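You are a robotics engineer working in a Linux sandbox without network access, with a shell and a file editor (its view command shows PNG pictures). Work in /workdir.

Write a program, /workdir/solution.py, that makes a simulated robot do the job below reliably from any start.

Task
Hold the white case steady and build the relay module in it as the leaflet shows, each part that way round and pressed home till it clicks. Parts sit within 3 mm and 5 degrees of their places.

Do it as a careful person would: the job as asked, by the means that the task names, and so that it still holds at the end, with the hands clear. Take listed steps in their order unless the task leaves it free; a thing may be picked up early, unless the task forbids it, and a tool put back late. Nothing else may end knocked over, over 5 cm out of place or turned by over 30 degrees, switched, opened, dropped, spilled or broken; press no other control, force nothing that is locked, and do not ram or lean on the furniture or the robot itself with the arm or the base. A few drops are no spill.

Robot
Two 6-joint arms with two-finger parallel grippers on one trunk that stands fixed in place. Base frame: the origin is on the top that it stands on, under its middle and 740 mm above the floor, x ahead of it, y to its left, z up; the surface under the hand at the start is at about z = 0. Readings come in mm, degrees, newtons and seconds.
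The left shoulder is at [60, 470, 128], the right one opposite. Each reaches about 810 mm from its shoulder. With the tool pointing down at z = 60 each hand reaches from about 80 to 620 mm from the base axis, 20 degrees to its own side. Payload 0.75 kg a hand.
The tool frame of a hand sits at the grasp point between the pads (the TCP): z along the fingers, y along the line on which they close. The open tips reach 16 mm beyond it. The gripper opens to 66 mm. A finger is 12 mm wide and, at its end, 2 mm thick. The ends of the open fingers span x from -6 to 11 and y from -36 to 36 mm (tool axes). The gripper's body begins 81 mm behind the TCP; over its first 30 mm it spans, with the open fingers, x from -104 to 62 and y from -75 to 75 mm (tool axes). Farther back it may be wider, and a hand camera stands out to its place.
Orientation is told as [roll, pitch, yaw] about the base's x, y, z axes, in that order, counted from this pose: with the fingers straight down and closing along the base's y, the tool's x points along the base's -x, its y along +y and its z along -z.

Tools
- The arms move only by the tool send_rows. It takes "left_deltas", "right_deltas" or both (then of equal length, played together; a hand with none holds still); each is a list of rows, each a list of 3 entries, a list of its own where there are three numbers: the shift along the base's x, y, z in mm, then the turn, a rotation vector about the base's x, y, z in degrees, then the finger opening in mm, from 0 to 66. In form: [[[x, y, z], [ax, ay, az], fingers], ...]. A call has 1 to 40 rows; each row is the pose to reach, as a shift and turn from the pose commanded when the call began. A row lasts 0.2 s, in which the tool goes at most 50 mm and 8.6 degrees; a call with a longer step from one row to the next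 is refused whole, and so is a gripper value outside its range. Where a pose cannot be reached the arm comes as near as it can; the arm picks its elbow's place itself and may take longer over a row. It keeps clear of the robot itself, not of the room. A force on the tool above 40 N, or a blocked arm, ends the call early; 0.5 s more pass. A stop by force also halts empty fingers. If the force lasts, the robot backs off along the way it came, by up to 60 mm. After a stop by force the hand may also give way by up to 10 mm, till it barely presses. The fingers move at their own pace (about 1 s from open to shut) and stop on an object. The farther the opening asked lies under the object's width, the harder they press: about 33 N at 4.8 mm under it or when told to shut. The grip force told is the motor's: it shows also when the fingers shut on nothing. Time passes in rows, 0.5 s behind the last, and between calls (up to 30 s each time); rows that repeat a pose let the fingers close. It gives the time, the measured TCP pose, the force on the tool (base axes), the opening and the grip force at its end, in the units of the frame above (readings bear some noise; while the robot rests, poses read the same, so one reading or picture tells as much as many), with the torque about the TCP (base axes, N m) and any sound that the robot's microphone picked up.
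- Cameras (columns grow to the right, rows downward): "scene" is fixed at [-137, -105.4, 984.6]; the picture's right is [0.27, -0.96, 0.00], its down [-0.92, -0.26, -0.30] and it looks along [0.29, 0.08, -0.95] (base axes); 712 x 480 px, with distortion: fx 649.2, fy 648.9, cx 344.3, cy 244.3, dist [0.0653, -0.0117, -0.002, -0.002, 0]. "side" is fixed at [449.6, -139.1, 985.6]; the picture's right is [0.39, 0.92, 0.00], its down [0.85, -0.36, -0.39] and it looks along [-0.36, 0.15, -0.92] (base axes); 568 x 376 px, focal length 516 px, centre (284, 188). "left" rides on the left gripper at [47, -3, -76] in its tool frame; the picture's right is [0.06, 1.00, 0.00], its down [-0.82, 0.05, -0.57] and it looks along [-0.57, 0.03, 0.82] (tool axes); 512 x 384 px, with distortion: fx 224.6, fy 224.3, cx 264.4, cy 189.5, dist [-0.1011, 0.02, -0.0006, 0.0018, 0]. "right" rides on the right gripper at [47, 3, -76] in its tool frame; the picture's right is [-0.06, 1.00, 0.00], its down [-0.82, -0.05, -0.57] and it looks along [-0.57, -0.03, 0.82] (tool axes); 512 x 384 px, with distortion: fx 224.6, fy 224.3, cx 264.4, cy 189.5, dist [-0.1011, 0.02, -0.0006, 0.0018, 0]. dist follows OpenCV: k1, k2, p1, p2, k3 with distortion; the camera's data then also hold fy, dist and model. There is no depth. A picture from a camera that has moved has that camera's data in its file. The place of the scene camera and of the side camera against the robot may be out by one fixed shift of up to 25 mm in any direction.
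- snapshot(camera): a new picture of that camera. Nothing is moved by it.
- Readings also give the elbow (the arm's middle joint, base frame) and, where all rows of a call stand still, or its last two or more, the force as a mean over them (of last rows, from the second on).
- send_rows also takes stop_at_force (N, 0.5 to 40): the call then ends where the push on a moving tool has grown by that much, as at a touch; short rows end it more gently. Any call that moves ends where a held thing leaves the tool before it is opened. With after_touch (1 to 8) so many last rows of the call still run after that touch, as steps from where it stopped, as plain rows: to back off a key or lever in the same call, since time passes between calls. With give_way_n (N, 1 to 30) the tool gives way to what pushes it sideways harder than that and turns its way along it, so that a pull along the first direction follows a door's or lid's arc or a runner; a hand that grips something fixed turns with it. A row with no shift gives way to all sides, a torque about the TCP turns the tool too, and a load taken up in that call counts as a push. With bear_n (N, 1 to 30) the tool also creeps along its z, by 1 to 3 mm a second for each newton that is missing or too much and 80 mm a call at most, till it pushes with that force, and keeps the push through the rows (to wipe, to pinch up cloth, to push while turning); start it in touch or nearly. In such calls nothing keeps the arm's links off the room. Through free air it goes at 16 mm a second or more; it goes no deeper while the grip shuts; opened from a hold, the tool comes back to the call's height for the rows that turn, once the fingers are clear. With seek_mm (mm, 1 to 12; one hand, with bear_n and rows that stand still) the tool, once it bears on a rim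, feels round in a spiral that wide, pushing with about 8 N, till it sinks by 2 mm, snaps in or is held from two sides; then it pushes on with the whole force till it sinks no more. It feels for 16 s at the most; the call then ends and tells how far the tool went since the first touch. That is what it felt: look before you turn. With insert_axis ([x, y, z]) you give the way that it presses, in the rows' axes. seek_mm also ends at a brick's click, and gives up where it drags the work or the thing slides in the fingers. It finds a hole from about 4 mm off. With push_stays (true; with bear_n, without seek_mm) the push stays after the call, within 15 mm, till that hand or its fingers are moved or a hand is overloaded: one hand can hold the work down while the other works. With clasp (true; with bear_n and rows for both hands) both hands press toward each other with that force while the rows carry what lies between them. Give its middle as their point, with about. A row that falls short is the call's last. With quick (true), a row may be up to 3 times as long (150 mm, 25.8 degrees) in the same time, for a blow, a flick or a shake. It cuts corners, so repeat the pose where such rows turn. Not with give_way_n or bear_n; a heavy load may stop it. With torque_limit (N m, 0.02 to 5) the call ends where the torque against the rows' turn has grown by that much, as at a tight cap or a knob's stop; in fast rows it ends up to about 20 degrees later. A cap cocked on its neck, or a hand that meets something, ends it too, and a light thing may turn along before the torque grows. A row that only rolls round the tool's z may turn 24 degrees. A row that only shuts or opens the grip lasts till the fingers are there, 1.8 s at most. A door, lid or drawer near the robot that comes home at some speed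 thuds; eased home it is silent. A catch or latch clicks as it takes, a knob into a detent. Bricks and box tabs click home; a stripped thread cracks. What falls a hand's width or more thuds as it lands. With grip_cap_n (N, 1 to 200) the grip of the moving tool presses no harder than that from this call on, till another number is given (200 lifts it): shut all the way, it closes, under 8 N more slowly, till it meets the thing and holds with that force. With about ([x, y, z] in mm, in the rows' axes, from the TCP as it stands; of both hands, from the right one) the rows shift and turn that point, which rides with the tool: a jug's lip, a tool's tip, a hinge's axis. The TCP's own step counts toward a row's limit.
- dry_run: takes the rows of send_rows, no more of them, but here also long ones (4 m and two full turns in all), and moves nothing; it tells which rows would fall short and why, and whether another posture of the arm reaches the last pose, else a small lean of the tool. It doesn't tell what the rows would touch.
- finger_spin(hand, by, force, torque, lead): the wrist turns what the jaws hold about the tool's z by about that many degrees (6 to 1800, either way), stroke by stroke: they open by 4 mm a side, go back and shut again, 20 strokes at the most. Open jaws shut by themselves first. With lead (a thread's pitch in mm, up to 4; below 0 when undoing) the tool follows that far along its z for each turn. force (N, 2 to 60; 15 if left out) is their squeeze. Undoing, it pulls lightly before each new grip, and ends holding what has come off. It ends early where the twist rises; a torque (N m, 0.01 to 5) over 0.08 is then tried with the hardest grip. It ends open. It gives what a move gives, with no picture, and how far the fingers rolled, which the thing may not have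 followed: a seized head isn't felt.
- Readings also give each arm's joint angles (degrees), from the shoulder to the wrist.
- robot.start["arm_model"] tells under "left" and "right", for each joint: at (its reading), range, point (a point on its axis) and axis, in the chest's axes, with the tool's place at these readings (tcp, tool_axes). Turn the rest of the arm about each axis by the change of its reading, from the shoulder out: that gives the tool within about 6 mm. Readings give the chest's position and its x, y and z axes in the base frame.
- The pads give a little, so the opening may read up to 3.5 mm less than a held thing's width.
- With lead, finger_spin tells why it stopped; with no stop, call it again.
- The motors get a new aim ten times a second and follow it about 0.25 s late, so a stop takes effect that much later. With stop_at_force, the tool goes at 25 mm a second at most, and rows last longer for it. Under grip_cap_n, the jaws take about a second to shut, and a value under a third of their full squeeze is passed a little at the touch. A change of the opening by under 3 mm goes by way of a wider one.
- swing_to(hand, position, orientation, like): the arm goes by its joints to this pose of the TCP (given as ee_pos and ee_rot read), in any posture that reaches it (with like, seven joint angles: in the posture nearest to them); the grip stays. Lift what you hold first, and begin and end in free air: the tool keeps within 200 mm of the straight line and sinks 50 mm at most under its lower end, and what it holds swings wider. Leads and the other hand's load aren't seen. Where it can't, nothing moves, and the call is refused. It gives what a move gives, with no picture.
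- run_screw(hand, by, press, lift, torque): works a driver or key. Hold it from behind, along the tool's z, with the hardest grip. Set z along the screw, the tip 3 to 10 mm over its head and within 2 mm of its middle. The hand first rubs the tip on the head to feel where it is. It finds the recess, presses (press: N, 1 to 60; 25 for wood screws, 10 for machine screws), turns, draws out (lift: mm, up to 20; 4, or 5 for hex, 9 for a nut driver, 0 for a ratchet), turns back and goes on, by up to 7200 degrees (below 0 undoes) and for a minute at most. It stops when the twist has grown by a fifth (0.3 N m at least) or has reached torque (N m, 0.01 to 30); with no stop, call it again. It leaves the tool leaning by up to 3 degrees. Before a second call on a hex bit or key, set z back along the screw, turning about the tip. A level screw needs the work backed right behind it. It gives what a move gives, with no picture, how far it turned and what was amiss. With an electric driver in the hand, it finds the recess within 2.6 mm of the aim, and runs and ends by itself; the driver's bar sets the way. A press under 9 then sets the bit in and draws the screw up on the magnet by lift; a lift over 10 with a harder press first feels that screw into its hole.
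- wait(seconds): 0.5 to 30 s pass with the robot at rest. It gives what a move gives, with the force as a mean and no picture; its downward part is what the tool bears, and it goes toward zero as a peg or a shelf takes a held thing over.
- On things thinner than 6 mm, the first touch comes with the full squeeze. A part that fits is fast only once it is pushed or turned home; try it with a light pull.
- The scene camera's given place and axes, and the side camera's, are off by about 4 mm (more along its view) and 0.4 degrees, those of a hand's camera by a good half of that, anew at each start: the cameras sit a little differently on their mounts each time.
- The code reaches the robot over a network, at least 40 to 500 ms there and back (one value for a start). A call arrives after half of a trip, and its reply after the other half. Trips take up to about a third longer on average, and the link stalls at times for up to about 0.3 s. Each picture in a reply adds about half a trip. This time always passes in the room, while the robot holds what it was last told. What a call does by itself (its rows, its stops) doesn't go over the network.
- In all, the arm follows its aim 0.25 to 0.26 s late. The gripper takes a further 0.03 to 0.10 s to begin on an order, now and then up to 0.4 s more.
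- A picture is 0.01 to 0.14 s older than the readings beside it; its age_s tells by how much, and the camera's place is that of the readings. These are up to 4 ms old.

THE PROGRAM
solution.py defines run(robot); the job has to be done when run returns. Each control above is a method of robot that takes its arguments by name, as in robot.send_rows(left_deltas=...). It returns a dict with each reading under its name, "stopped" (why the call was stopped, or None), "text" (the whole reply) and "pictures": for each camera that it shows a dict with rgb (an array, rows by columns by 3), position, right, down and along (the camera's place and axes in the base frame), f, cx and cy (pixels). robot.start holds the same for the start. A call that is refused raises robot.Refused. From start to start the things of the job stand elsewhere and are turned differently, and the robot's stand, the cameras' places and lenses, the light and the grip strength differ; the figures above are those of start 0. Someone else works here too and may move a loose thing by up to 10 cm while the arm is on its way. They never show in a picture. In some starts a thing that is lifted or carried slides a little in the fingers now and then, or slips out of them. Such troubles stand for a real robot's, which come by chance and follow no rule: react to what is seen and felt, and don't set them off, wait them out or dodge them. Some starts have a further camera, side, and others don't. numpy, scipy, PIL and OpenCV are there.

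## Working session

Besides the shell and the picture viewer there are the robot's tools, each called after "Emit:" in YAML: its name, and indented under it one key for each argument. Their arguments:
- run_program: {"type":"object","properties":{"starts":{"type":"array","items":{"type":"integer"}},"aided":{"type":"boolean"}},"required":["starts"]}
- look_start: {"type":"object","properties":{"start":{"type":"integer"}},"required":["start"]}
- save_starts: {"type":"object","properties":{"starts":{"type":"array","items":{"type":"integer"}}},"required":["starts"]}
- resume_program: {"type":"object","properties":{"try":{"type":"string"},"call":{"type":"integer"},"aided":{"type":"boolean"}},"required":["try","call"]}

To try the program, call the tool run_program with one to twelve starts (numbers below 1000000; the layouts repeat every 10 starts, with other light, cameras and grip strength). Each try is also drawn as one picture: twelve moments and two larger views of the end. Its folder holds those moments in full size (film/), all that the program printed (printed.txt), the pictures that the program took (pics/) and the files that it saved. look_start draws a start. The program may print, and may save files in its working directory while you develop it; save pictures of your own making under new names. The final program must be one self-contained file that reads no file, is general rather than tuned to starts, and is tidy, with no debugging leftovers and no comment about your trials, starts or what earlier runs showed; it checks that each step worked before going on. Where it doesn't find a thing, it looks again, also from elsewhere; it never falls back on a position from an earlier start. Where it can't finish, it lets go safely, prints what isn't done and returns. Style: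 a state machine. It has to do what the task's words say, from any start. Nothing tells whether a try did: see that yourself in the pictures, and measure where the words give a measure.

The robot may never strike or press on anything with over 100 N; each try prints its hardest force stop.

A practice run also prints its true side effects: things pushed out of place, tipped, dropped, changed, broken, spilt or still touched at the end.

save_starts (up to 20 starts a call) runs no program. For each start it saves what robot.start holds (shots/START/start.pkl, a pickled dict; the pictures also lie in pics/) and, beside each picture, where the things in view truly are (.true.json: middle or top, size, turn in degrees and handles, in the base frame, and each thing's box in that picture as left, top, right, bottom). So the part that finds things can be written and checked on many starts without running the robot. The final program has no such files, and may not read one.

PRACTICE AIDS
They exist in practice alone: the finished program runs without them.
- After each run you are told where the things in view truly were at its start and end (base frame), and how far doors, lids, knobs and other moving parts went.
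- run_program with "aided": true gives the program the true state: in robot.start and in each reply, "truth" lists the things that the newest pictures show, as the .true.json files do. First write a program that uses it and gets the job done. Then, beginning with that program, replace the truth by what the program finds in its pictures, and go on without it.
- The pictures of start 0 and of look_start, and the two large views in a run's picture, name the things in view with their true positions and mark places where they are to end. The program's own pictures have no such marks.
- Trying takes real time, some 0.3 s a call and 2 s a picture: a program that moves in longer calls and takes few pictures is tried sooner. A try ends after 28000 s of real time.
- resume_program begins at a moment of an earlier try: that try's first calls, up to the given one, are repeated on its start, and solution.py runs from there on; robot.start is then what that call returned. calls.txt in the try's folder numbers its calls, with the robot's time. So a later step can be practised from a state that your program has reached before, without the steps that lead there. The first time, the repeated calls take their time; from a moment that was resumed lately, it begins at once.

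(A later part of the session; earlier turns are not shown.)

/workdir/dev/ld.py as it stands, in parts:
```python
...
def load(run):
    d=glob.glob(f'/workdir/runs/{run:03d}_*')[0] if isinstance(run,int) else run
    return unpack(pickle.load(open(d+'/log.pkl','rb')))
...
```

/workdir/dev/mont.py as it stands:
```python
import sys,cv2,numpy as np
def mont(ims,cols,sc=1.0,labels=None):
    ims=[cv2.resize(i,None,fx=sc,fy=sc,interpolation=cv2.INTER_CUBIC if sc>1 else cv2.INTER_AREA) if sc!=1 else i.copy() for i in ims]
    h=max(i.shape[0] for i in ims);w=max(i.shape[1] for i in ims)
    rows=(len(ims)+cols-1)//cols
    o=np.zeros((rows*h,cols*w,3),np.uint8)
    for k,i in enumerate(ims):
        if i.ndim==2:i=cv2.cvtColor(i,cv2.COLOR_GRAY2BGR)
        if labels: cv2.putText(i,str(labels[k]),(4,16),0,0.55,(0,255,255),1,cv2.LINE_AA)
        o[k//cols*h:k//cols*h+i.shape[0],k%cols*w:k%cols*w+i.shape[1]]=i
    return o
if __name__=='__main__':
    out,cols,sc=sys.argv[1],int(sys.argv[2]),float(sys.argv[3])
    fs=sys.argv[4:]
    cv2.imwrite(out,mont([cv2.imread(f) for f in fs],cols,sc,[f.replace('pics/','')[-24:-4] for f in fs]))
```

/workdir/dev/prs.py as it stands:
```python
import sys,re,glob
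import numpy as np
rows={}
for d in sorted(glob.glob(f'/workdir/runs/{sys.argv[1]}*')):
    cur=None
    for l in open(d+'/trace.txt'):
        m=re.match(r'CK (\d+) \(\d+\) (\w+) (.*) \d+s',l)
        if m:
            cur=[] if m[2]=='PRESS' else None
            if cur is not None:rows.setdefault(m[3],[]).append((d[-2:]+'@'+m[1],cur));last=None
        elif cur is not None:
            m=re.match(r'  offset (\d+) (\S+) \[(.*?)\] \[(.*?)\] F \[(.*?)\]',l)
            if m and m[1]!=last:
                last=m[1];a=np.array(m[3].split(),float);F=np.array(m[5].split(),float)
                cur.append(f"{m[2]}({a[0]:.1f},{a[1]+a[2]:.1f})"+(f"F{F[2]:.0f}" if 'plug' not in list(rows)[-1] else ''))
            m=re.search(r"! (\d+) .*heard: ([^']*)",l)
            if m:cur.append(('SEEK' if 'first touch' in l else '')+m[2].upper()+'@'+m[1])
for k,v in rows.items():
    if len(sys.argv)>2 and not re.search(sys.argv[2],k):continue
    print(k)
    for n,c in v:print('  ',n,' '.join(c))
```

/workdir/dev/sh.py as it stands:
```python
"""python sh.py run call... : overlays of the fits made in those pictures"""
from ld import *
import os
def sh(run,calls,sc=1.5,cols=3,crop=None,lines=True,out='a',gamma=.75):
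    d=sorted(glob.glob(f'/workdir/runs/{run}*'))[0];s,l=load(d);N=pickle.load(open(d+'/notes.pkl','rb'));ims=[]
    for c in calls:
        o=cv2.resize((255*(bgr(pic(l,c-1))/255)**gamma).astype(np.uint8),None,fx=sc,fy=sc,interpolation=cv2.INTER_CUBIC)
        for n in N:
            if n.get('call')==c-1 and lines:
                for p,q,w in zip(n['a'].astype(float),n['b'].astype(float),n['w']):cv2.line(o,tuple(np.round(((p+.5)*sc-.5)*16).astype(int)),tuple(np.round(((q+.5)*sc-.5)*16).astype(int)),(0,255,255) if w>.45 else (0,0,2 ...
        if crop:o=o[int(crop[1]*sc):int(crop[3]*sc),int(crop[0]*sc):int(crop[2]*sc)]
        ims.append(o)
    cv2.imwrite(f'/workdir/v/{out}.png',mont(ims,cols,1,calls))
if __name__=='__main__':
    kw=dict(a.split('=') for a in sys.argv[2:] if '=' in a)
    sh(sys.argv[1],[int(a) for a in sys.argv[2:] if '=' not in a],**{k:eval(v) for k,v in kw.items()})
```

View /workdir/runs/043_start66/film.png

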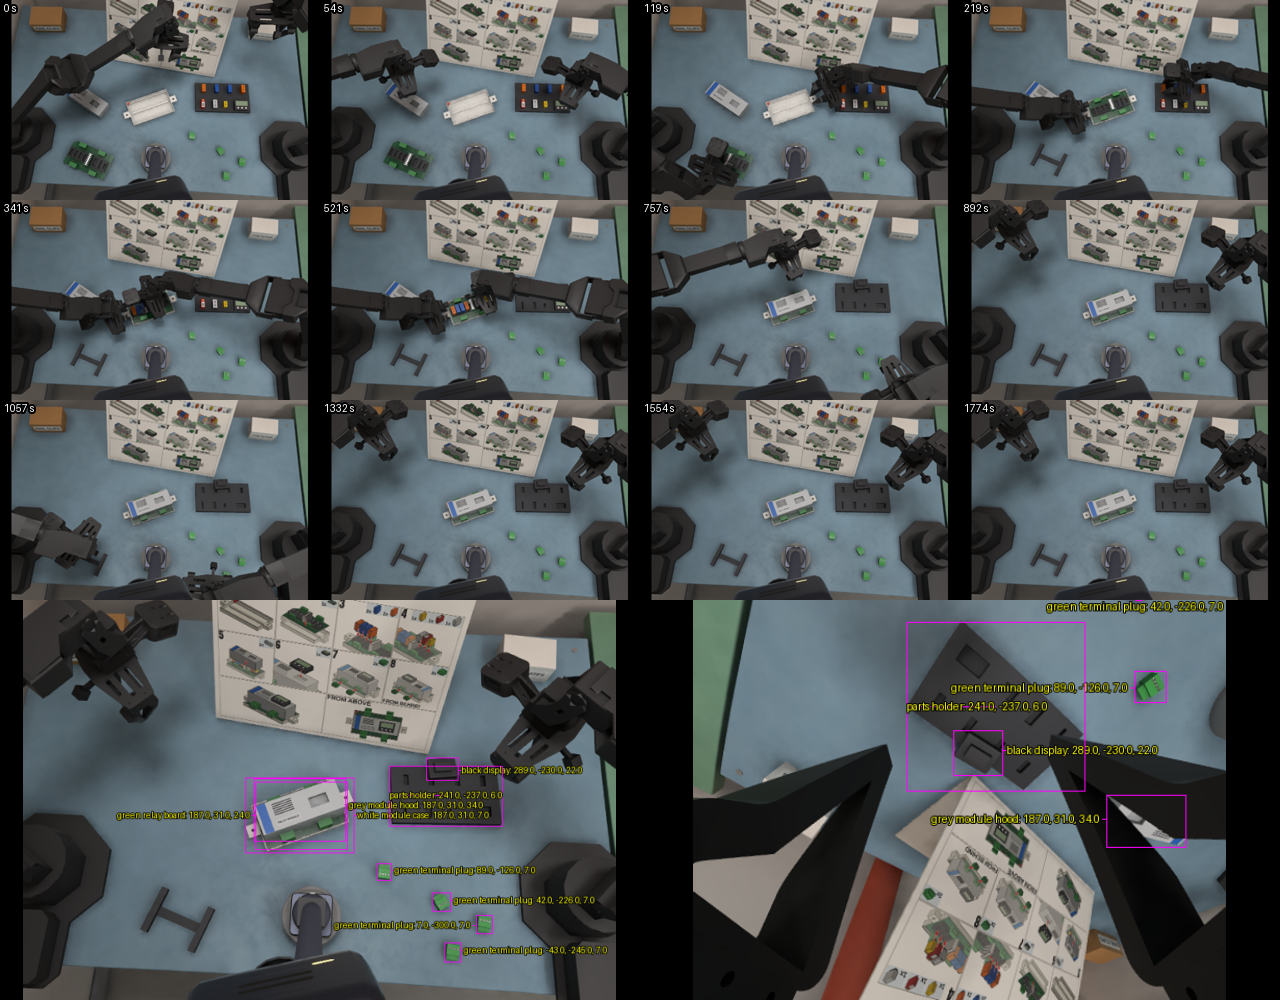

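View /workdir/v/a.png

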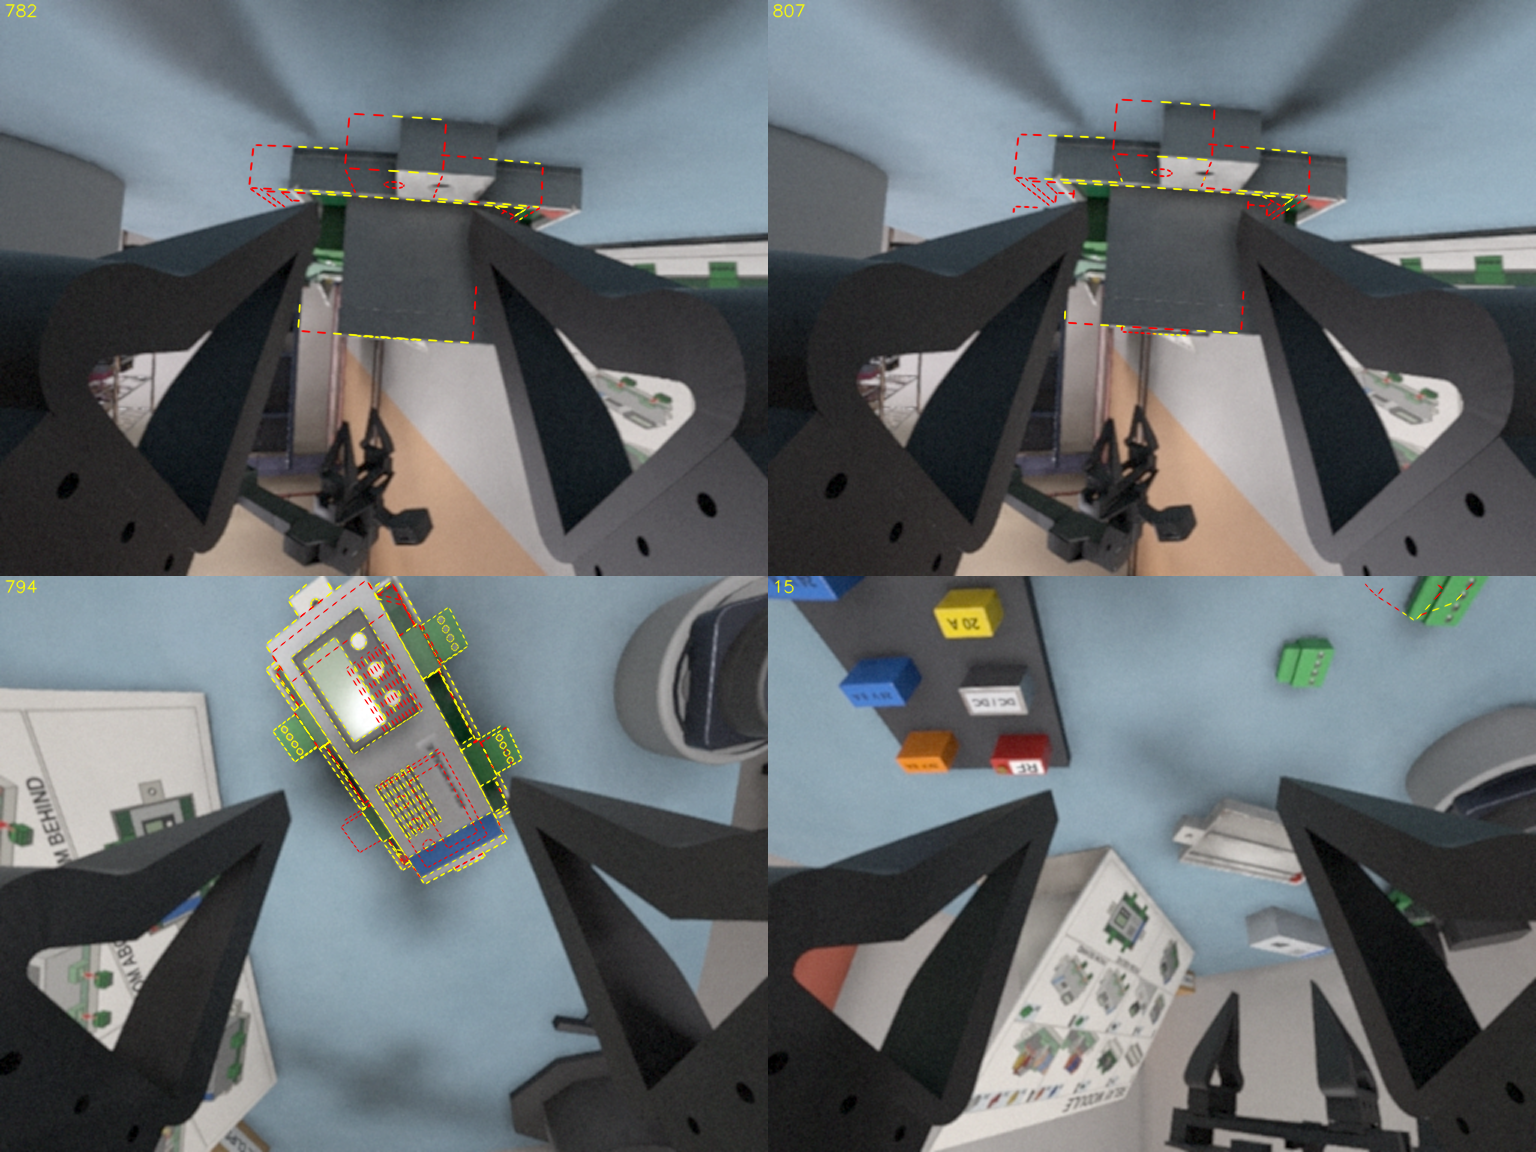

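```bash
cd /workdir; awk '/^CK 771/{f=1} /^CK 819/{f=0} f' runs/043_start62/trace.txt | grep -v "every row\|would fall" | cut -c1-200; echo; awk '/^CK 607 .*HOLD/{f=1} /^CK 630/{f=0} f' runs/043_start62/trace.txt | cut -c1-200
```

```text
CK 771 (771) HOLD back left plug 1590s
   rate 780 left case q 0.10 sup 0.35 at [188.  -4.  -0.] -74 tilt 0.8
   rate 780 left case q 0.70 sup 0.88 at [174.  -9.  -0.] -74 tilt 1.0
   see 782 case sup 0.46 n 140 [ 0.2  0.5 -1.2  1.4  0.4  1.5] tilt 0.3 z -0.8
   see 782 case sup 0.46 n 141 [ 0.3  1.  -1.2  1.5  0.4  1.8] tilt 0.4 z -0.8
HOLD: the case is not where it was
CK 782 (782) RECOVER back left plug 1609s
CK 788 (788) CHOOSE back left plug 1613s
  plan 9 take 16 plug 4 y-90p-0 hold 13 y0p-54 x (-89.3, 0)
CK 788 (788) FIND back left plug 1613s
   rate 792 scene case q 0.76 sup 0.89 at [186.  -5.   1.] -73 tilt 0.4
   rate 792 scene case q 0.21 sup 0.71 at [186.  -5.   1.] 107 tilt 0.5
   rate 794 right case q 0.67 sup 0.91 at [187.  -3.   1.] -72 tilt 0.2
   rate 794 right case q 0.17 sup 0.53 at [187.  -3.   1.] 108 tilt 0.2
 chart [-0.8 -0.3 -0.1  2.4  2.8  1.2 -0.7 -0.4  1.   1.9  1.6 -4.9] [-13.2  11.2  -3.3] [('tray', 240, -287, -125), ('case', 187, -4, -72), ('leaflet', 456, 100, -108), ('plug 4', 47, -279, 58)]
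CK 794 (794) CHOOSE back left plug 1621s
  plan 8 take 16 plug 4 y-90p-0 hold 13 y0p-54 x (-89.3, 0)
CK 800 (800) HOLD back left plug 1622s
   rate 805 left case q 0.69 sup 0.88 at [178. -10.   2.] -74 tilt 1.1
   see 807 case sup 0.39 n 159 [-1.1  0.5 -2.   0.8  0.4  0.9] tilt 0.2 z -0.7
   see 807 case sup 0.39 n 159 [-1.1  0.9 -2.   0.9  0.4  1.2] tilt 0.1 z -0.7
HOLD: the case is not where it was
CK 807 (807) RECOVER back left plug 1629s
CK 813 (813) CHOOSE back left plug 1632s
  plan 8 take 16 plug 4 y-90p-0 hold 13 y0p-54 x (-89.3, 0)
CK 813 (813) FIND back left plug 1632s
   rate 817 scene case q 0.78 sup 0.89 at [186.  -5.   1.] -72 tilt 0.5
   rate 817 scene case q 0.22 sup 0.71 at [185.  -5.   1.] 107 tilt 0.4
   rate 819 right case q 0.70 sup 0.90 at [187.  -3.   0.] -72 tilt 0.4
   rate 819 right case q 0.18 sup 0.52 at [187.  -3.   0.] 108 tilt 0.5
 chart [-1.  -0.3 -0.   2.6  2.8  1.  -0.8 -0.3  0.9  2.   1.7 -5. ] [-13.1  11.4  -3.4] [('tray', 240, -287, -125), ('case', 187, -4, -72), ('leaflet', 455, 100, -108), ('plug 4', 47, -279, 58)]

CK 607 (607) HOLD back right plug 1216s
   rate 613 right case q 0.79 sup 0.88 at [190.  -7.  -0.] -75 tilt 0.4
   see 615 case sup 0.85 n 191 [-0.8  0.9 -0.4 -0.   0.2 -0.3] tilt 0.6 z -0.8
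CK 621 (621) PICK back right plug 1281s
   rate 623 left plug 3 q 0.74 sup 0.81 at [  95. -158.   -3.] -122 tilt 0.6
   rate 623 left plug 3 q 0.39 sup 0.46 at [  93. -154.   -1.] -31 tilt 1.1
   rate 623 left plug 3 q 0.42 sup 0.48 at [  94. -158.   -5.] 58 tilt 1.2
   rate 623 left plug 3 q 0.38 sup 0.44 at [  91. -158.   -1.] 147 tilt 0.9
   see 625 plug 3 sup 0.79 n 107 [-0.   0.2  0.6 -1.7  0.2  0.9] tilt 2.2 z -2.3
PICK: the left arm cannot reach its goal
CK 628 (628) RECOVER back right plug 1323s
  offset 630 -177.8 [ 86.6   0.  -12.9] [  0.5   2.8 134. ] F [ 0.6 11.  -1.9] case [190.   -7.6   0.3] -75.4 [-1.  -0.9 -0.2]
```

```bash
cd /workdir/dev; cat ld.py; cat > q.py <<'EOF'
from ld import *
import numpy as np
s,l=load('/workdir/runs/043_start62')
for i in list(range(405,427))+list(range(771,783))+list(range(800,808)):
    n,k,r=l[i]
    if 'left_ee_pos' in r and n!='snapshot':print(i+1,n,[x for x in k if 'deltas' in x or x=='hand'],r['left_ee_pos'],r['left_ee_rot'],r['left_joint angles'],r['left_contact_force'],r['left_wrist_torque'])
    else:print(i+1,n,k.get('camera'),{c:(np.round(p['position']).tolist(),p.get('age_s')) for c,p in r.get('pictures',{}).items()})
EOF
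python q.py | cut -c1-230;python sh.py 043_start62 780 805 sc=1.5 cols=2
```

```text
import pickle,glob,sys,cv2,numpy as np
from mont import mont
def load(run):
    d=glob.glob(f'/workdir/runs/{run:03d}_*')[0] if isinstance(run,int) else run
    return unpack(pickle.load(open(d+'/log.pkl','rb')))
def unpack(x):
    for n,k,r in x[1]:
        for p in r.get('pictures',{}).values():
            if p['rgb'].ndim<3:p['rgb']=cv2.imdecode(p['rgb'],1)
    return x
def pic(l,i): 
    return list(l[i][2]['pictures'].values())[0]
def bgr(p): return p['rgb'][...,::-1].copy()
406 dry_run None {}
407 dry_run None {}
408 send_rows ['right_deltas'] [119.4, 96.2, 27.2] [5.7, -53.6, -62.5] [97.6, 9.7, 0.0, 143.7, 63.5, -37.2, -34.0] [-0.3, -0.3, 5.4] [0.03, 0.09, 0.03]
409 send_rows ['left_deltas'] [119.5, 96.2, 27.2] [5.7, -53.6, -62.6] [97.5, 9.7, 0.0, 143.7, 63.4, -37.2, -34.1] [-3.8, 0.5, 1.0] [-0.31, -0.32, 0.23]
410 send_rows ['left_deltas'] [120.0, 96.4, 27.0] [5.6, -53.4, -62.4] [97.4, 9.6, 0.0, 143.8, 63.4, -36.9, -34.1] [-2.0, -2.0, -1.4] [-0.13, -0.14, 0.2]
411 send_rows ['left_deltas'] [124.2, 102.0, 71.9] [7.4, -52.2, -62.8] [97.2, -0.6, 0.0, 142.2, 82.6, -33.6, -56.6] [-0.3, 1.5, -5.8] [-0.04, -0.2, 0.09]
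412 send_rows ['left_deltas'] [129.7, 54.3, 140.3] [-12.4, -55.4, -55.8] [86.7, -7.3, 0.0, 134.6, 79.4, -13.5, -61.7] [-2.1, 0.0, -2.4] [-0.01, -0.1, 0.24]
413 swing_to ['hand'] [141.9, 43.9, 158.8] [-21.5, -51.4, -57.8] [75.9, -7.9, 0.0, 129.8, 61.5, 8.1, -50.1] [-2.7, -0.2, -2.4] [-0.09, -0.15, 0.14]
414 send_rows ['left_deltas'] [292.9, 297.9, 208.0] [2.0, -1.4, -47.1] [37.7, -14.1, 0.0, 109.1, -1.8, 83.4, -9.2] [0.2, -1.0, -5.6] [-0.21, -0.12, 0.0]
415 send_rows ['left_deltas'] [108.9, 39.0, 174.6] [-27.0, -50.4, -55.7] [80.0, -9.7, 0.0, 128.7, 52.1, 9.6, -36.4] [2.7, -0.4, 2.4] [0.16, 0.08, -0.22]
416 swing_to ['hand'] [90.3, 60.0, 139.6] [-21.2, -54.5, -51.7] [91.6, -9.2, 0.0, 137.5, 69.3, -12.9, -46.5] [1.5, -1.4, 1.2] [0.08, 0.11, -0.2]
417 send_rows ['left_deltas'] [101.9, 129.8, 69.4] [5.8, -55.6, -61.8] [104.6, -2.8, 0.0, 148.9, 78.5, -40.2, -45.5] [0.0, -2.9, 3.1] [0.11, 0.24, -0.08]
418 snapshot left {'left': ([51.0, 203.0, 72.0], 0.04)}
419 send_rows ['left_deltas'] [117.9, 98.5, 40.4] [5.8, -56.5, -62.5] [98.9, 7.8, 0.0, 145.0, 63.3, -39.9, -33.1] [0.9, 6.6, 4.2] [0.18, 0.19, -0.05]
420 snapshot left {'left': ([68.0, 172.0, 42.0], 0.041)}
421 send_rows ['left_deltas'] [119.6, 96.2, 42.4] [5.5, -57.1, -62.2] [98.5, 7.9, 0.0, 144.8, 62.4, -40.2, -32.5] [-0.2, 2.2, -3.9] [0.13, 0.16, -0.12]
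422 send_rows ['left_deltas'] [117.9, 94.3, 30.2] [4.9, -57.4, -62.0] [98.7, 11.0, 0.0, 144.9, 58.6, -41.8, -27.7] [0.9, -1.7, 4.0] [0.19, 0.19, -0.02]
423 send_rows ['left_deltas'] [117.9, 94.8, 28.5] [5.3, -57.4, -62.3] [98.7, 11.4, 0.0, 144.9, 58.4, -42.1, -27.4] [-1.0, 2.4, 8.9] [0.04, 0.21, -0.08]
424 send_rows ['left_deltas'] [119.2, 96.7, 24.8] [7.1, -56.8, -63.7] [98.8, 11.9, 0.0, 144.9, 59.2, -42.3, -28.4] [0.6, 0.2, 2.7] [-0.14, -0.15, 0.06]
425 send_rows ['left_deltas'] [117.3, 95.9, 26.2] [5.9, -57.1, -63.1] [98.8, 11.7, 0.0, 145.1, 58.2, -42.2, -27.3] [-1.1, -3.7, -7.1] [-0.19, -0.18, 0.04]
426 send_rows ['left_deltas'] [117.2, 96.0, 26.3] [5.4, -57.2, -62.6] [98.8, 11.6, 0.0, 145.1, 58.2, -42.2, -27.0] [0.7, -6.5, 0.2] [0.07, 0.14, -0.02]
427 send_rows ['right_deltas'] [117.3, 96.5, 26.1] [5.4, -57.2, -62.6] [98.9, 11.6, 0.0, 145.2, 58.1, -42.3, -27.0] [0.6, -3.9, 0.3] [0.1, 0.11, -0.04]
772 send_rows ['left_deltas'] [294.8, 297.2, 221.8] [2.3, -3.5, -46.8] [37.6, -15.2, 0.0, 107.6, -1.8, 83.9, -9.1] [5.6, -4.9, 4.5] [0.13, 0.26, 0.0]
773 send_rows ['right_deltas'] [294.7, 297.3, 221.7] [2.4, -3.5, -46.8] [37.6, -15.3, 0.0, 107.6, -1.8, 83.9, -9.1] [6.7, -5.1, 3.1] [0.14, 0.22, 0.01]
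774 send_rows ['right_deltas'] [294.7, 297.5, 221.6] [2.4, -3.5, -46.8] [37.5, -15.3, 0.0, 107.7, -1.8, 83.9, -9.1] [5.4, -5.6, 3.6] [0.16, 0.2, -0.02]
775 send_rows ['right_deltas'] [294.5, 297.7, 221.4] [2.4, -3.5, -46.8] [37.5, -15.3, 0.0, 107.7, -1.8, 83.8, -9.1] [4.8, -4.6, 1.9] [0.11, 0.18, -0.02]
776 send_rows ['right_deltas'] [294.4, 298.0, 221.2] [2.4, -3.5, -46.7] [37.5, -15.4, 0.0, 107.8, -1.8, 83.8, -9.1] [4.1, -2.4, 1.7] [0.06, 0.14, -0.03]
777 send_rows ['left_deltas'] [219.4, 129.3, 91.0] [3.2, -40.4, -70.2] [64.8, -8.5, 0.0, 137.9, 1.8, 10.2, -5.9] [0.9, -1.1, 5.6] [0.26, 0.1, -0.01]
778 swing_to ['hand'] [172.7, 114.7, 75.6] [3.8, -51.5, -76.6] [72.9, -6.2, 0.0, 147.1, 4.2, -12.4, -6.5] [-0.1, -1.3, 4.4] [0.23, 0.11, -0.01]
779 send_rows ['left_deltas'] [149.3, 117.2, 67.9] [3.7, -55.7, -79.1] [76.9, -4.6, 0.0, 151.5, 4.9, -22.7, -5.8] [0.1, -2.4, 5.7] [0.26, 0.11, 0.02]
780 snapshot left {'left': ([124.0, 203.0, 71.0], 0.039)}
781 send_rows ['left_deltas'] [142.5, 77.5, 40.8] [2.1, -56.3, -79.3] [79.1, 7.3, 0.0, 145.4, 4.1, -29.0, -3.7] [0.1, 5.8, 3.8] [0.3, 0.06, -0.1]
782 snapshot left {'left': ([120.0, 164.0, 43.0], 0.026)}
783 wait [] [142.4, 76.3, 41.5] [2.1, -56.5, -79.3] [79.2, 7.3, 0.0, 145.2, 4.2, -29.0, -3.7] [-0.1, 6.3, 3.5] [0.18, 0.01, -0.08]
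801 send_rows ['right_deltas'] [295.0, 300.8, 212.5] [2.8, -1.7, -47.1] [37.5, -14.5, 0.0, 108.6, -2.5, 83.8, -9.4] [1.5, -1.2, -1.1] [-0.12, -0.11, -0.01]
802 send_rows ['left_deltas'] [201.8, 121.7, 85.2] [0.8, -40.6, -70.6] [67.0, -7.6, 0.0, 138.5, 10.2, 8.6, -12.8] [0.5, -1.5, 5.1] [0.26, 0.1, -0.02]
803 swing_to ['hand'] [161.1, 114.4, 74.4] [3.2, -51.6, -76.1] [75.6, -6.3, 0.0, 147.7, 12.4, -13.3, -12.4] [0.8, -2.4, 5.0] [0.22, 0.13, 0.01]
804 send_rows ['left_deltas'] [142.7, 119.3, 67.0] [4.9, -55.7, -79.1] [79.8, -4.8, 0.0, 152.3, 13.9, -23.7, -12.4] [1.0, -2.7, 5.1] [0.26, 0.09, 0.03]
805 snapshot left {'left': ([117.0, 205.0, 69.0], 0.027)}
806 send_rows ['left_deltas'] [144.2, 76.9, 43.7] [2.3, -56.4, -79.1] [79.0, 6.7, 0.0, 145.2, 4.5, -28.3, -4.1] [-0.3, 6.6, 4.7] [0.25, 0.12, 0.02]
807 snapshot left {'left': ([122.0, 163.0, 46.0], 0.045)}
808 wait [] [144.0, 76.1, 44.3] [2.3, -56.5, -79.1] [79.0, 6.8, 0.0, 145.0, 4.5, -28.4, -4.1] [-1.1, 5.5, 4.7] [0.27, 0.06, 0.01]
```

View /workdir/v/a.png

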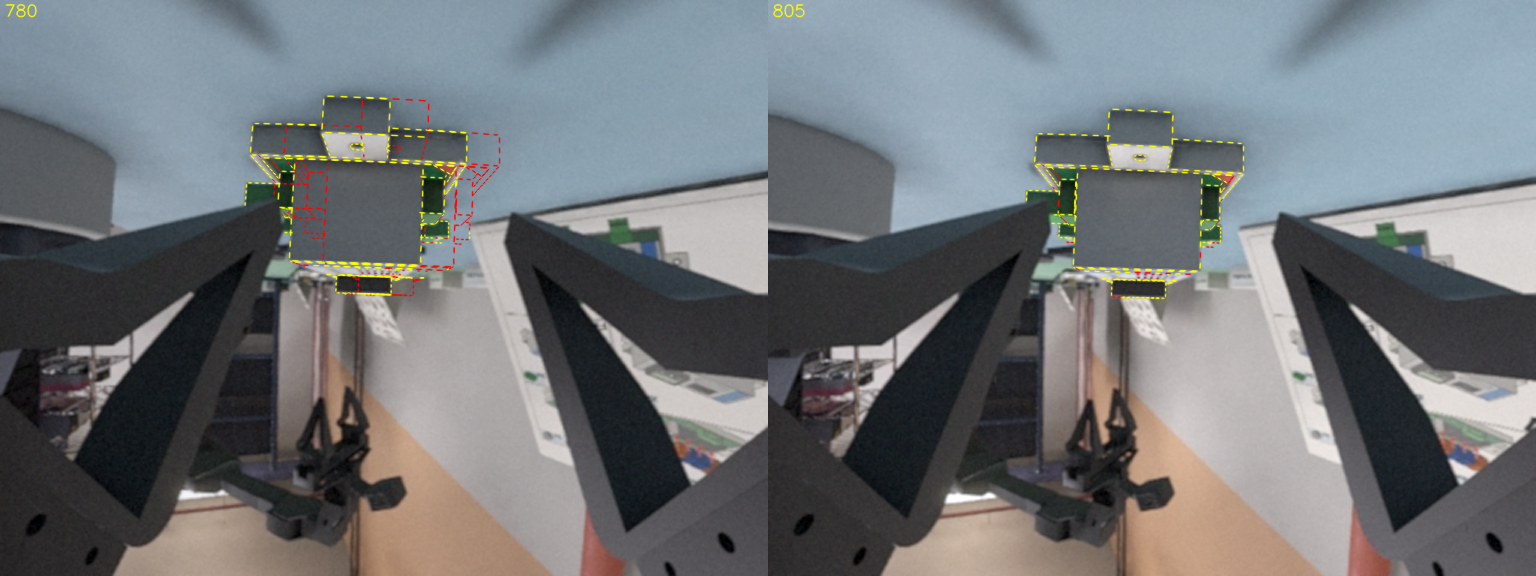

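```bash
cd /workdir; awk '/^CK 3[01][0-9] /{f=1} /RELEASE hood/{f=0} f' runs/043_start67/trace.txt | grep -v "every row\|would fall" | cut -c1-260 | head -60; grep -n -B3 -A3 "RELAY: " runs/043_start67/trace.txt | cut -c1-260; python dev/prs.py 043 plug | cut -c1-220
```

```text
CK 301 (301) PRESS radio 561s
  offset 301 7.4 [-0.3 -0.3  0. ] [-0.   0.2 -0.1] F [ 1.6  7.8 -1.8] case [178.8  54.2  -1. ] -94.3 [0.2 0.5 0.3]
  offset 303 2.5 [0.3 0.1 0. ] [ 0.   0.5 -0.2] F [-1.9 -9.3  8.6] case [178.8  54.2  -1. ] -94.3 [-0.6 -0.3 -0.5]
  ! 304 ['heard: snap']
CK 304 (304) RELEASE radio 570s
   see 308 case sup 0.77 n 768 [-0.  -0.4 -0.  -0.   0.   0.1] tilt 0.9 z -1.0
   see 308 radio sup 0.81 n 66 [ 0.9 -0.1  0.6  0.   0.2  0.2] tilt 1.0 z 11.5
CK 308 (308) CHOOSE radio 578s
  plan 14 take 15 hood y0p-18 hold 15 y0p22 x (89.3, 0)
CK 308 (308) HOLD hood 578s
   rate 315 right case q 0.60 sup 0.77 at [179.  54.   1.] -94 tilt 1.1
   rate 315 right case q 0.60 sup 0.77 at [179.  54.   1.] -94 tilt 1.1
   see 317 case sup 0.80 n 333 [ 0.3  1.1 -0.5  0.3  0.2 -0.2] tilt 1.1 z 0.1
CK 320 (320) PICK hood 600s
   rate 322 left case q 0.60 sup 0.73 at [180.  53.   1.] -95 tilt 0.5
   rate 322 left case q 0.59 sup 0.74 at [180.  53.   0.] -95 tilt 0.5
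   see 324 case sup 0.74 n 543 [-0.1  0.  -0.3 -0.  -0.  -0. ] tilt 0.6 z 0.1
   rate 326 left hood q 0.86 sup 0.97 at [209. 304.   0.] -112 tilt 0.4
   see 328 hood sup 0.95 n 196 [ 0.3 -0.3 -0.7 -0.1  0.  -0.1] tilt 0.3 z -0.4
   see 335 hood sup 0.92 n 200 [-0.2  0.1  0.   0.4 -0.1 -0.4] tilt 0.5 z 48.9
CK 335 (335) ALIGN hood 633s
   see 337 hood sup 0.11 n 200 [-0.  -0.1 -0.1  0.  -0.   0.1] tilt 2.0 z 86.1
   see 337 hood sup 0.92 n 186 [  0.8  -0.    0.3   0.  -21.2  -0. ] tilt 19.3 z 87.8
  ! 338 ['stopped in row 7 (left hand): the force on the tool passed its limit at 40 N (the readings are from after the stop); the commanded pose is now the measured one']
ALIGN: the left arm was held up: stopped in row 7 (left hand): the force on the tool passed its limit at 40 N (the readings are from after the stop); the commanded pose is now the measured one
CK 338 (338) RECOVER hood 646s
  offset 340 60.1 [-3.4 -0.1  0. ] [ 0.2 -1.1 -0.1] F [ 2.8 -4.6  4.5] case [179.9  53.6   0.1] -95.1 [-0.1 -2.   3.3]
CK 347 (347) CHOOSE hood 669s
  plan 9 take 16 hood y0p3 hold 9 y0p34 x (89.3, 0)
CK 347 (347) HOLD hood 669s
   rate 349 right case q 0.69 sup 0.81 at [183.  54.   0.] -95 tilt 0.3
   see 351 case sup 0.80 n 335 [ 0.   0.7 -0.6 -0.1  0.4 -0. ] tilt 0.6 z -0.6
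CK 357 (357) PICK hood 684s
CK 357 (357) ALIGN hood 684s
   see 359 hood sup 0.15 n 189 [ 0.  -0.1 -0.   0.  -0.1  0.1] tilt 0.7 z 89.5
   see 359 hood sup 0.90 n 182 [ -1.3   0.1   2.5   0.  -25.   -0.1] tilt 24.7 z 94.3
  ! 360 ['left hand out of reach, approached as far as the arm can: row 6 (row 6: the arm would meet the other arm; short by 9.0 mm and 5.0 degrees)', 'the right wrist leant on something, up to 14 N']
ALIGN: the left arm was held up: out of reach
CK 360 (360) RECOVER hood 696s
  ! 361 ['the right wrist leant on something, up to 13 N']
  offset 361 60.2 [0.9 0.8 0. ] [-0.1 -7.  -0.5] F [-3.3 23.6  2.3] case [179.8  53.4   0.1] -95.1 [-7.1  3.2 13.7]
  ! 362 ['the right wrist leant on something, up to 13 N']
CK 368 (368) CHOOSE hood 719s
CK 368 (368) SET_DOWN hood 719s
   see 370 hood sup 0.92 n 183 [-0.  0. -0. -0. -0.  0.] tilt 0.5 z 50.5
CK 376 (376) CHOOSE hood 727s
  plan 15 take 16 hood y180p-0 hold 15 y0p28 x (89.3, 0)
CK 376 (376) HOLD hood 727s
   rate 379 right case q 0.64 sup 0.79 at [174.  56.   0.] -96 tilt 0.4
   see 381 case sup 0.78 n 333 [-0.   0.7 -0.4  0.1  0.5 -0.1] tilt 0.9 z 0.1
CK 384 (384) PICK hood 737s
   rate 386 left case q 0.55 sup 0.80 at [173.  57.  -0.] -96 tilt 0.7
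   rate 386 left case q 0.56 sup 0.80 at [173.  57.  -0.] -96 tilt 0.7
   rate 386 left case q 0.56 sup 0.80 at [173.  57.   0.] -96 tilt 0.8
   see 388 case sup 0.78 n 704 [ 0.   0.3 -0.3  0.2 -0.1  0. ] tilt 0.4 z -0.2
   rate 390 left hood q 0.78 sup 0.97 at [287. 230.  -1.] 45 tilt 0.2
   see 392 hood sup 0.95 n 235 [-0.2 -0.4 -0.4 -0.   0.1  0. ] tilt 0.2 z -1.2
   see 401 hood sup 0.90 n 218 [ 0.5 -0.1  0.1 -0.1  0.1 -0. ] tilt 0.7 z 46.1
CK 401 (401) ALIGN hood 782s
   see 404 hood sup 0.92 n 219 [ 0. -0.  0.  0. -0. -0.] tilt 0.7 z 92.8
522-   rate 587 right plug 4 q 0.42 sup 0.50 at [ 62. -49.  -0.] 98 tilt 0.6
523-   rate 587 right plug 4 q 0.27 sup 0.34 at [ 67. -51.   4.] -173 tilt 0.1
524-  ! 588 ["right hand out of reach, approached as far as the arm can: row 5 (row 5: the arm would meet the robot's body; short by 13.0 mm and 1.0 degrees)"]
525:RELAY: the right arm was held up: out of reach
526-CK 588 (588) RECOVER front right plug 1128s
527-CK 593 (593) CHOOSE front right plug 1131s
528-  ! 594 ['every row is in reach']
front left plug
   60@407 10.9(0.5,-0.4) 8.2(-0.5,-0.4) 6.6(-0.3,-0.5) 4.9(0.1,-0.5) SNAP@414 0.6(0.5,-0.4)
   62@451 11.5(-0.3,-0.5) 6.9(-1.3,-1.4) 6.5(-1.2,-1.4) 5.9(-0.8,-1.4) 5.8(-0.2,-1.3) SNAP@460 -0.1(0.3,-1.3)
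   63@421 10.4(0.5,-0.4) 7.1(-0.9,0.9) 5.9(-0.8,1.0) 5.6(-0.8,0.9) 5.3(-0.6,0.9) 5.1(-0.3,0.9) SNAP@432 -1.0(-0.0,1.0)
   64@449 11.5(-0.2,-0.4) 8.0(-0.2,-0.7) 6.0(0.1,-0.7) 4.4(-0.1,-0.7) SNAP@456 0.6(0.1,-0.6)
   65@528 10.4(-0.2,-0.2) 7.6(-0.6,2.1) 7.3(-0.5,2.3)
   65@574 11.5(-0.9,0.6) 8.2(0.7,-1.7) 8.1(0.8,-1.2) 8.2(0.6,-1.1) 8.1(0.6,-1.1) 8.1(0.6,-1.1) 8.1(0.6,-0.9)
   65@694 10.0(0.5,0.5) 9.0(-0.8,0.7) 7.8(-1.1,0.6) 7.1(-0.6,0.5) 4.7(-0.5,0.3) SNAP@703 0.9(-0.4,0.2)
   67@525 11.5(0.3,-0.4) 8.3(0.9,-1.5) 7.3(0.8,-1.4) 7.0(0.5,-1.5) SNAP@532 1.0(-0.1,-1.6)
   68@398 10.8(0.2,-0.6) 8.2(-1.2,-0.5) 7.5(-1.2,-0.5) 7.0(-1.0,-0.7) 6.8(-0.7,-0.7) 6.3(-0.4,-0.7) SNAP@409 0.6(-0.3,-0.5)
front right plug
   60@478 10.4(-0.0,-0.7) 7.5(-0.0,0.2) 5.6(-0.0,0.1) 3.9(0.3,0.1) SNAP@485 -0.3(0.6,0.0)
   62@548 11.5(0.1,-0.5) 8.4(0.6,-1.9) 8.4(0.6,-1.6) 8.4(0.8,-1.4) 8.4(0.8,-1.2) 8.4(1.0,-1.0) 8.4(1.3,-0.9)
   62@594 12.2(0.0,-0.4) 7.5(0.9,0.9) 7.1(0.6,0.9) 6.6(0.3,0.8) SNAP@601 0.6(0.1,0.7)
   63@512 10.9(0.2,0.0) 7.8(0.9,-0.2) 6.2(1.1,-0.3) 6.1(1.0,-0.2) 5.8(1.0,-0.3) SNAP@521 0.2(0.8,-0.3)
   64@537 10.2(-0.2,-0.6) 6.9(0.1,-0.6) 5.7(0.0,-0.7) 5.6(0.5,-0.6) SNAP@544 -0.0(0.9,-0.5)
   65@787 11.1(0.1,-0.3) 7.8(-0.6,-0.5) 6.7(-1.1,-0.5) 6.5(-0.9,-0.5) 4.3(-0.1,-0.5) SNAP@796 0.2(-0.2,-0.5)
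   67@661 12.0(0.5,-0.5) 6.9(0.4,-1.2) 5.6(0.6,-1.3) 5.6(0.5,-1.3) SNAP@668 -0.1(0.1,-1.2)
   68@525 11.0(-0.3,-0.5) 6.9(1.0,-1.1) 5.6(0.9,-1.0) 5.6(0.9,-1.0) SNAP@532 -0.5(0.0,-1.1)
back right plug
   60@543 12.0(0.0,-0.6) 8.7(-0.7,-1.0) 6.6(-1.1,-0.6) 4.3(-0.2,-0.7) SNAP@550 0.1(-0.2,-0.7)
   62@657 11.1(0.2,-0.7) 6.9(-0.1,1.6) 6.7(-0.3,2.0) 6.7(-0.2,2.1) 6.6(-0.1,2.2) 6.7(0.0,2.2) 6.8(0.4,2.1)
   62@700 11.2(0.1,-0.7) 6.5(-1.0,1.8) 6.4(-0.9,2.2) 6.6(-1.0,2.5)
   62@746 11.0(-0.4,-0.9) 6.7(-0.2,-1.4) 5.4(-0.0,-1.5) 3.8(-0.2,-1.6) SNAP@753 -0.5(-0.6,-1.4)
   63@637 10.5(0.3,-0.2) 6.2(-0.2,-1.2) 4.7(-0.2,-1.2) 3.0(-0.2,-1.1) SNAP@644 -0.7(0.3,-1.0)
   64@623 10.6(0.0,-0.3) 7.5(0.1,-0.4) 5.4(0.1,-0.4) 3.7(0.2,-0.4) SNAP@630 -0.4(0.2,-0.2)
   65@862 11.7(-0.2,-0.7) 6.4(-1.5,-0.5) 5.8(-1.0,-0.4) 5.3(-0.6,-0.6) 3.0(-0.2,-0.6) SNAP@871 -0.7(0.3,-0.4)
   67@752 10.7(-0.6,-0.5) 7.7(-2.1,-2.9)
   67@797 10.1(-0.5,-1.0) 7.3(-0.1,-0.6) 5.9(0.4,-0.6) 5.8(0.5,-0.6) 3.6(0.2,-0.6) SNAP@806 -0.3(0.2,-0.7)
   68@636 10.6(0.1,-0.7) 8.1(-1.7,-3.1)
   68@678 11.3(0.6,0.4) 7.5(-1.5,-0.5) 6.9(-1.1,-0.5) 6.3(-0.7,-0.6) 5.9(-0.3,-0.6) SNAP@687 0.1(0.3,-0.6)
back left plug
   60@694 11.0(-0.2,-0.1) 8.1(1.3,-1.5) 7.1(1.0,-1.5) 6.8(0.7,-1.6) SNAP@701 1.0(-0.1,-1.4)
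   63@734 10.7(0.4,-0.7) 5.8(-0.2,1.3) 5.9(-0.4,1.7) 5.7(-0.4,1.9) 5.5(-0.6,2.0) 5.6(-0.8,2.0) 5.9(-1.3,1.8)
   63@797 11.3(0.2,-1.3) 6.4(1.9,-3.5)
   63@842 11.7(-0.3,-1.0) 5.9(0.1,1.2) 5.3(-0.0,-1.1) 4.3(-0.0,-1.7) 1.9(-0.4,-1.7) SNAP@851 -2.0(-0.4,-1.5)
   64@668 11.1(-0.1,-0.7) 8.4(1.0,-0.5) 7.0(0.7,-0.4) 5.2(0.3,-0.5) SNAP@675 0.9(-0.0,-0.5)
   65@950 11.7(-0.2,0.6) 6.2(0.0,-1.0) 4.9(0.2,-1.0) 3.1(-0.2,-1.1) SNAP@957 -1.4(-0.2,-1.4)
   67@874 11.0(-0.3,0.5) 8.6(0.3,-1.8) 6.2(0.5,-1.7) 5.3(0.5,-1.7) SNAP@881 0.8(0.5,-1.6)
   68@733 9.2(0.4,0.0) 6.5(-1.0,1.1) 5.0(-1.0,1.2) 3.8(-1.0,1.4) SNAP@740 -0.8(-1.0,1.2)
```

```bash
cd /workdir/dev; cat > q.py <<'EOF'
from ld import *
import numpy as np
s,l=load('/workdir/runs/043_start67')
for i in list(range(330,341))+list(range(355,362)):
    n,k,r=l[i]
    if 'left_ee_pos' in r and n!='snapshot':print(i+1,n,[(x,len(k[x])) for x in k if 'deltas' in x or x=='hand'],r['left_ee_pos'],r['left_ee_rot'],r['left_opening'],r['left_finger_force'],r['left_contact_force'],'|',r['right_ee_pos'],r['right_ee_rot'],r['right_contact_force'])
    else:print(i+1,n,k.get('camera'))
EOF
python q.py | cut -c1-260;python sh.py 043_start67 335 337 359 370 sc=1.3 cols=2 lines=False; ls ../runs/043_start67/film
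```

```text
331 send_rows [('left_deltas', 2)] [215.0, 299.3, 46.1] [0.8, -20.1, -108.7] 65.7 0.1 [3.6, -3.6, 0.6] | [173.6, -33.0, 22.7] [1.9, 25.1, -91.5] [-1.3, -3.0, 2.8]
332 send_rows [('left_deltas', 1)] [215.3, 299.7, 46.1] [0.7, -20.1, -108.5] 55.3 27.7 [6.8, -3.1, 4.0] | [173.6, -32.9, 22.7] [1.9, 25.1, -91.5] [-1.4, -3.5, 2.0]
333 send_rows [('left_deltas', 6)] [214.2, 300.1, 55.7] [0.4, -20.2, -108.5] 55.3 27.9 [-0.2, -1.3, -7.6] | [173.6, -32.8, 22.7] [1.9, 25.1, -91.5] [-2.3, -3.3, 3.4]
334 send_rows [('left_deltas', 5)] [212.8, 301.7, 95.8] [0.4, -20.3, -108.5] 55.3 27.7 [0.4, -1.2, -7.1] | [173.7, -32.7, 22.7] [1.9, 25.2, -91.5] [-0.7, -2.4, 3.4]
335 snapshot left
336 send_rows [('left_deltas', 15)] [178.3, 53.3, 134.5] [-0.8, -18.8, -92.2] 55.3 28.2 [-0.4, 16.5, 6.8] | [174.4, -32.9, 22.6] [1.8, 25.2, -91.7] [-2.1, -11.9, 6.3]
337 snapshot left
338 send_rows [('left_deltas', 7)] [179.3, 44.1, 115.2] [-1.6, -0.3, -93.3] 55.3 27.9 [1.8, -2.3, 9.1] | [175.4, -33.7, 22.4] [1.8, 25.1, -91.8] [-2.6, -7.7, 0.3]
339 wait [] [179.7, 44.9, 115.1] [-1.6, -0.2, -93.2] 55.3 28.1 [1.6, -1.3, 8.4] | [175.7, -33.9, 22.4] [1.8, 25.1, -91.8] [0.4, -2.2, 3.0]
340 send_rows [('left_deltas', 1)] [179.7, 45.1, 115.2] [-1.6, -0.2, -93.2] 55.3 27.8 [2.8, -4.6, 4.5] | [175.7, -33.9, 22.4] [1.8, 25.1, -91.8] [-0.1, -2.0, 3.3]
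341 send_rows [('left_deltas', 4)] [179.5, 47.7, 124.2] [-2.0, 0.9, -93.2] 55.3 27.9 [-0.9, 3.5, -10.1] | [175.8, -33.9, 22.4] [1.8, 25.1, -91.7] [0.0, -1.7, 3.9]
356 send_rows [('right_deltas', 2)] [283.2, 295.7, 212.9] [-1.9, -1.8, -43.6] 55.3 28.3 [2.3, -1.5, -2.0] | [177.2, -39.9, 18.0] [4.3, 35.3, -90.4] [0.0, 0.2, 12.7]
357 send_rows [('right_deltas', 1)] [283.1, 295.7, 212.9] [-1.9, -1.8, -43.6] 55.3 28.2 [1.6, -2.4, -0.1] | [168.0, -39.2, 18.4] [3.8, 35.0, -90.2] [-6.9, 1.4, 10.6]
358 send_rows [('left_deltas', 13)] [183.7, 40.7, 134.3] [-2.1, 0.8, -93.0] 55.3 27.5 [0.8, -2.0, 3.5] | [168.0, -39.2, 18.4] [3.8, 35.0, -90.2] [-6.1, 0.1, 10.2]
359 snapshot left
360 send_rows [('left_deltas', 7)] [179.3, 37.8, 107.0] [-2.0, 18.8, -94.5] 55.3 28.2 [-3.8, 24.5, 2.1] | [168.1, -39.3, 18.4] [3.8, 35.0, -90.2] [-7.0, 3.6, 12.8]
361 wait [] [179.6, 37.7, 107.1] [-1.9, 18.9, -94.5] 55.3 27.8 [-3.3, 22.1, 1.5] | [168.3, -39.4, 18.4] [3.8, 35.0, -90.3] [-6.2, 2.7, 13.6]
362 send_rows [('left_deltas', 5)] [179.4, 35.3, 122.9] [-1.3, 19.1, -94.0] 55.3 27.1 [-1.6, 6.8, -4.9] | [168.4, -39.5, 18.4] [3.8, 35.0, -90.2] [-6.6, -0.5, 10.5]
00_0s.png
01_45s.png
02_92s.png
03_136s.png
04_193s.png
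05_268s.png
06_421s.png
07_590s.png
08_770s.png
09_902s.png
10_1057s.png
11_1219s.png
```

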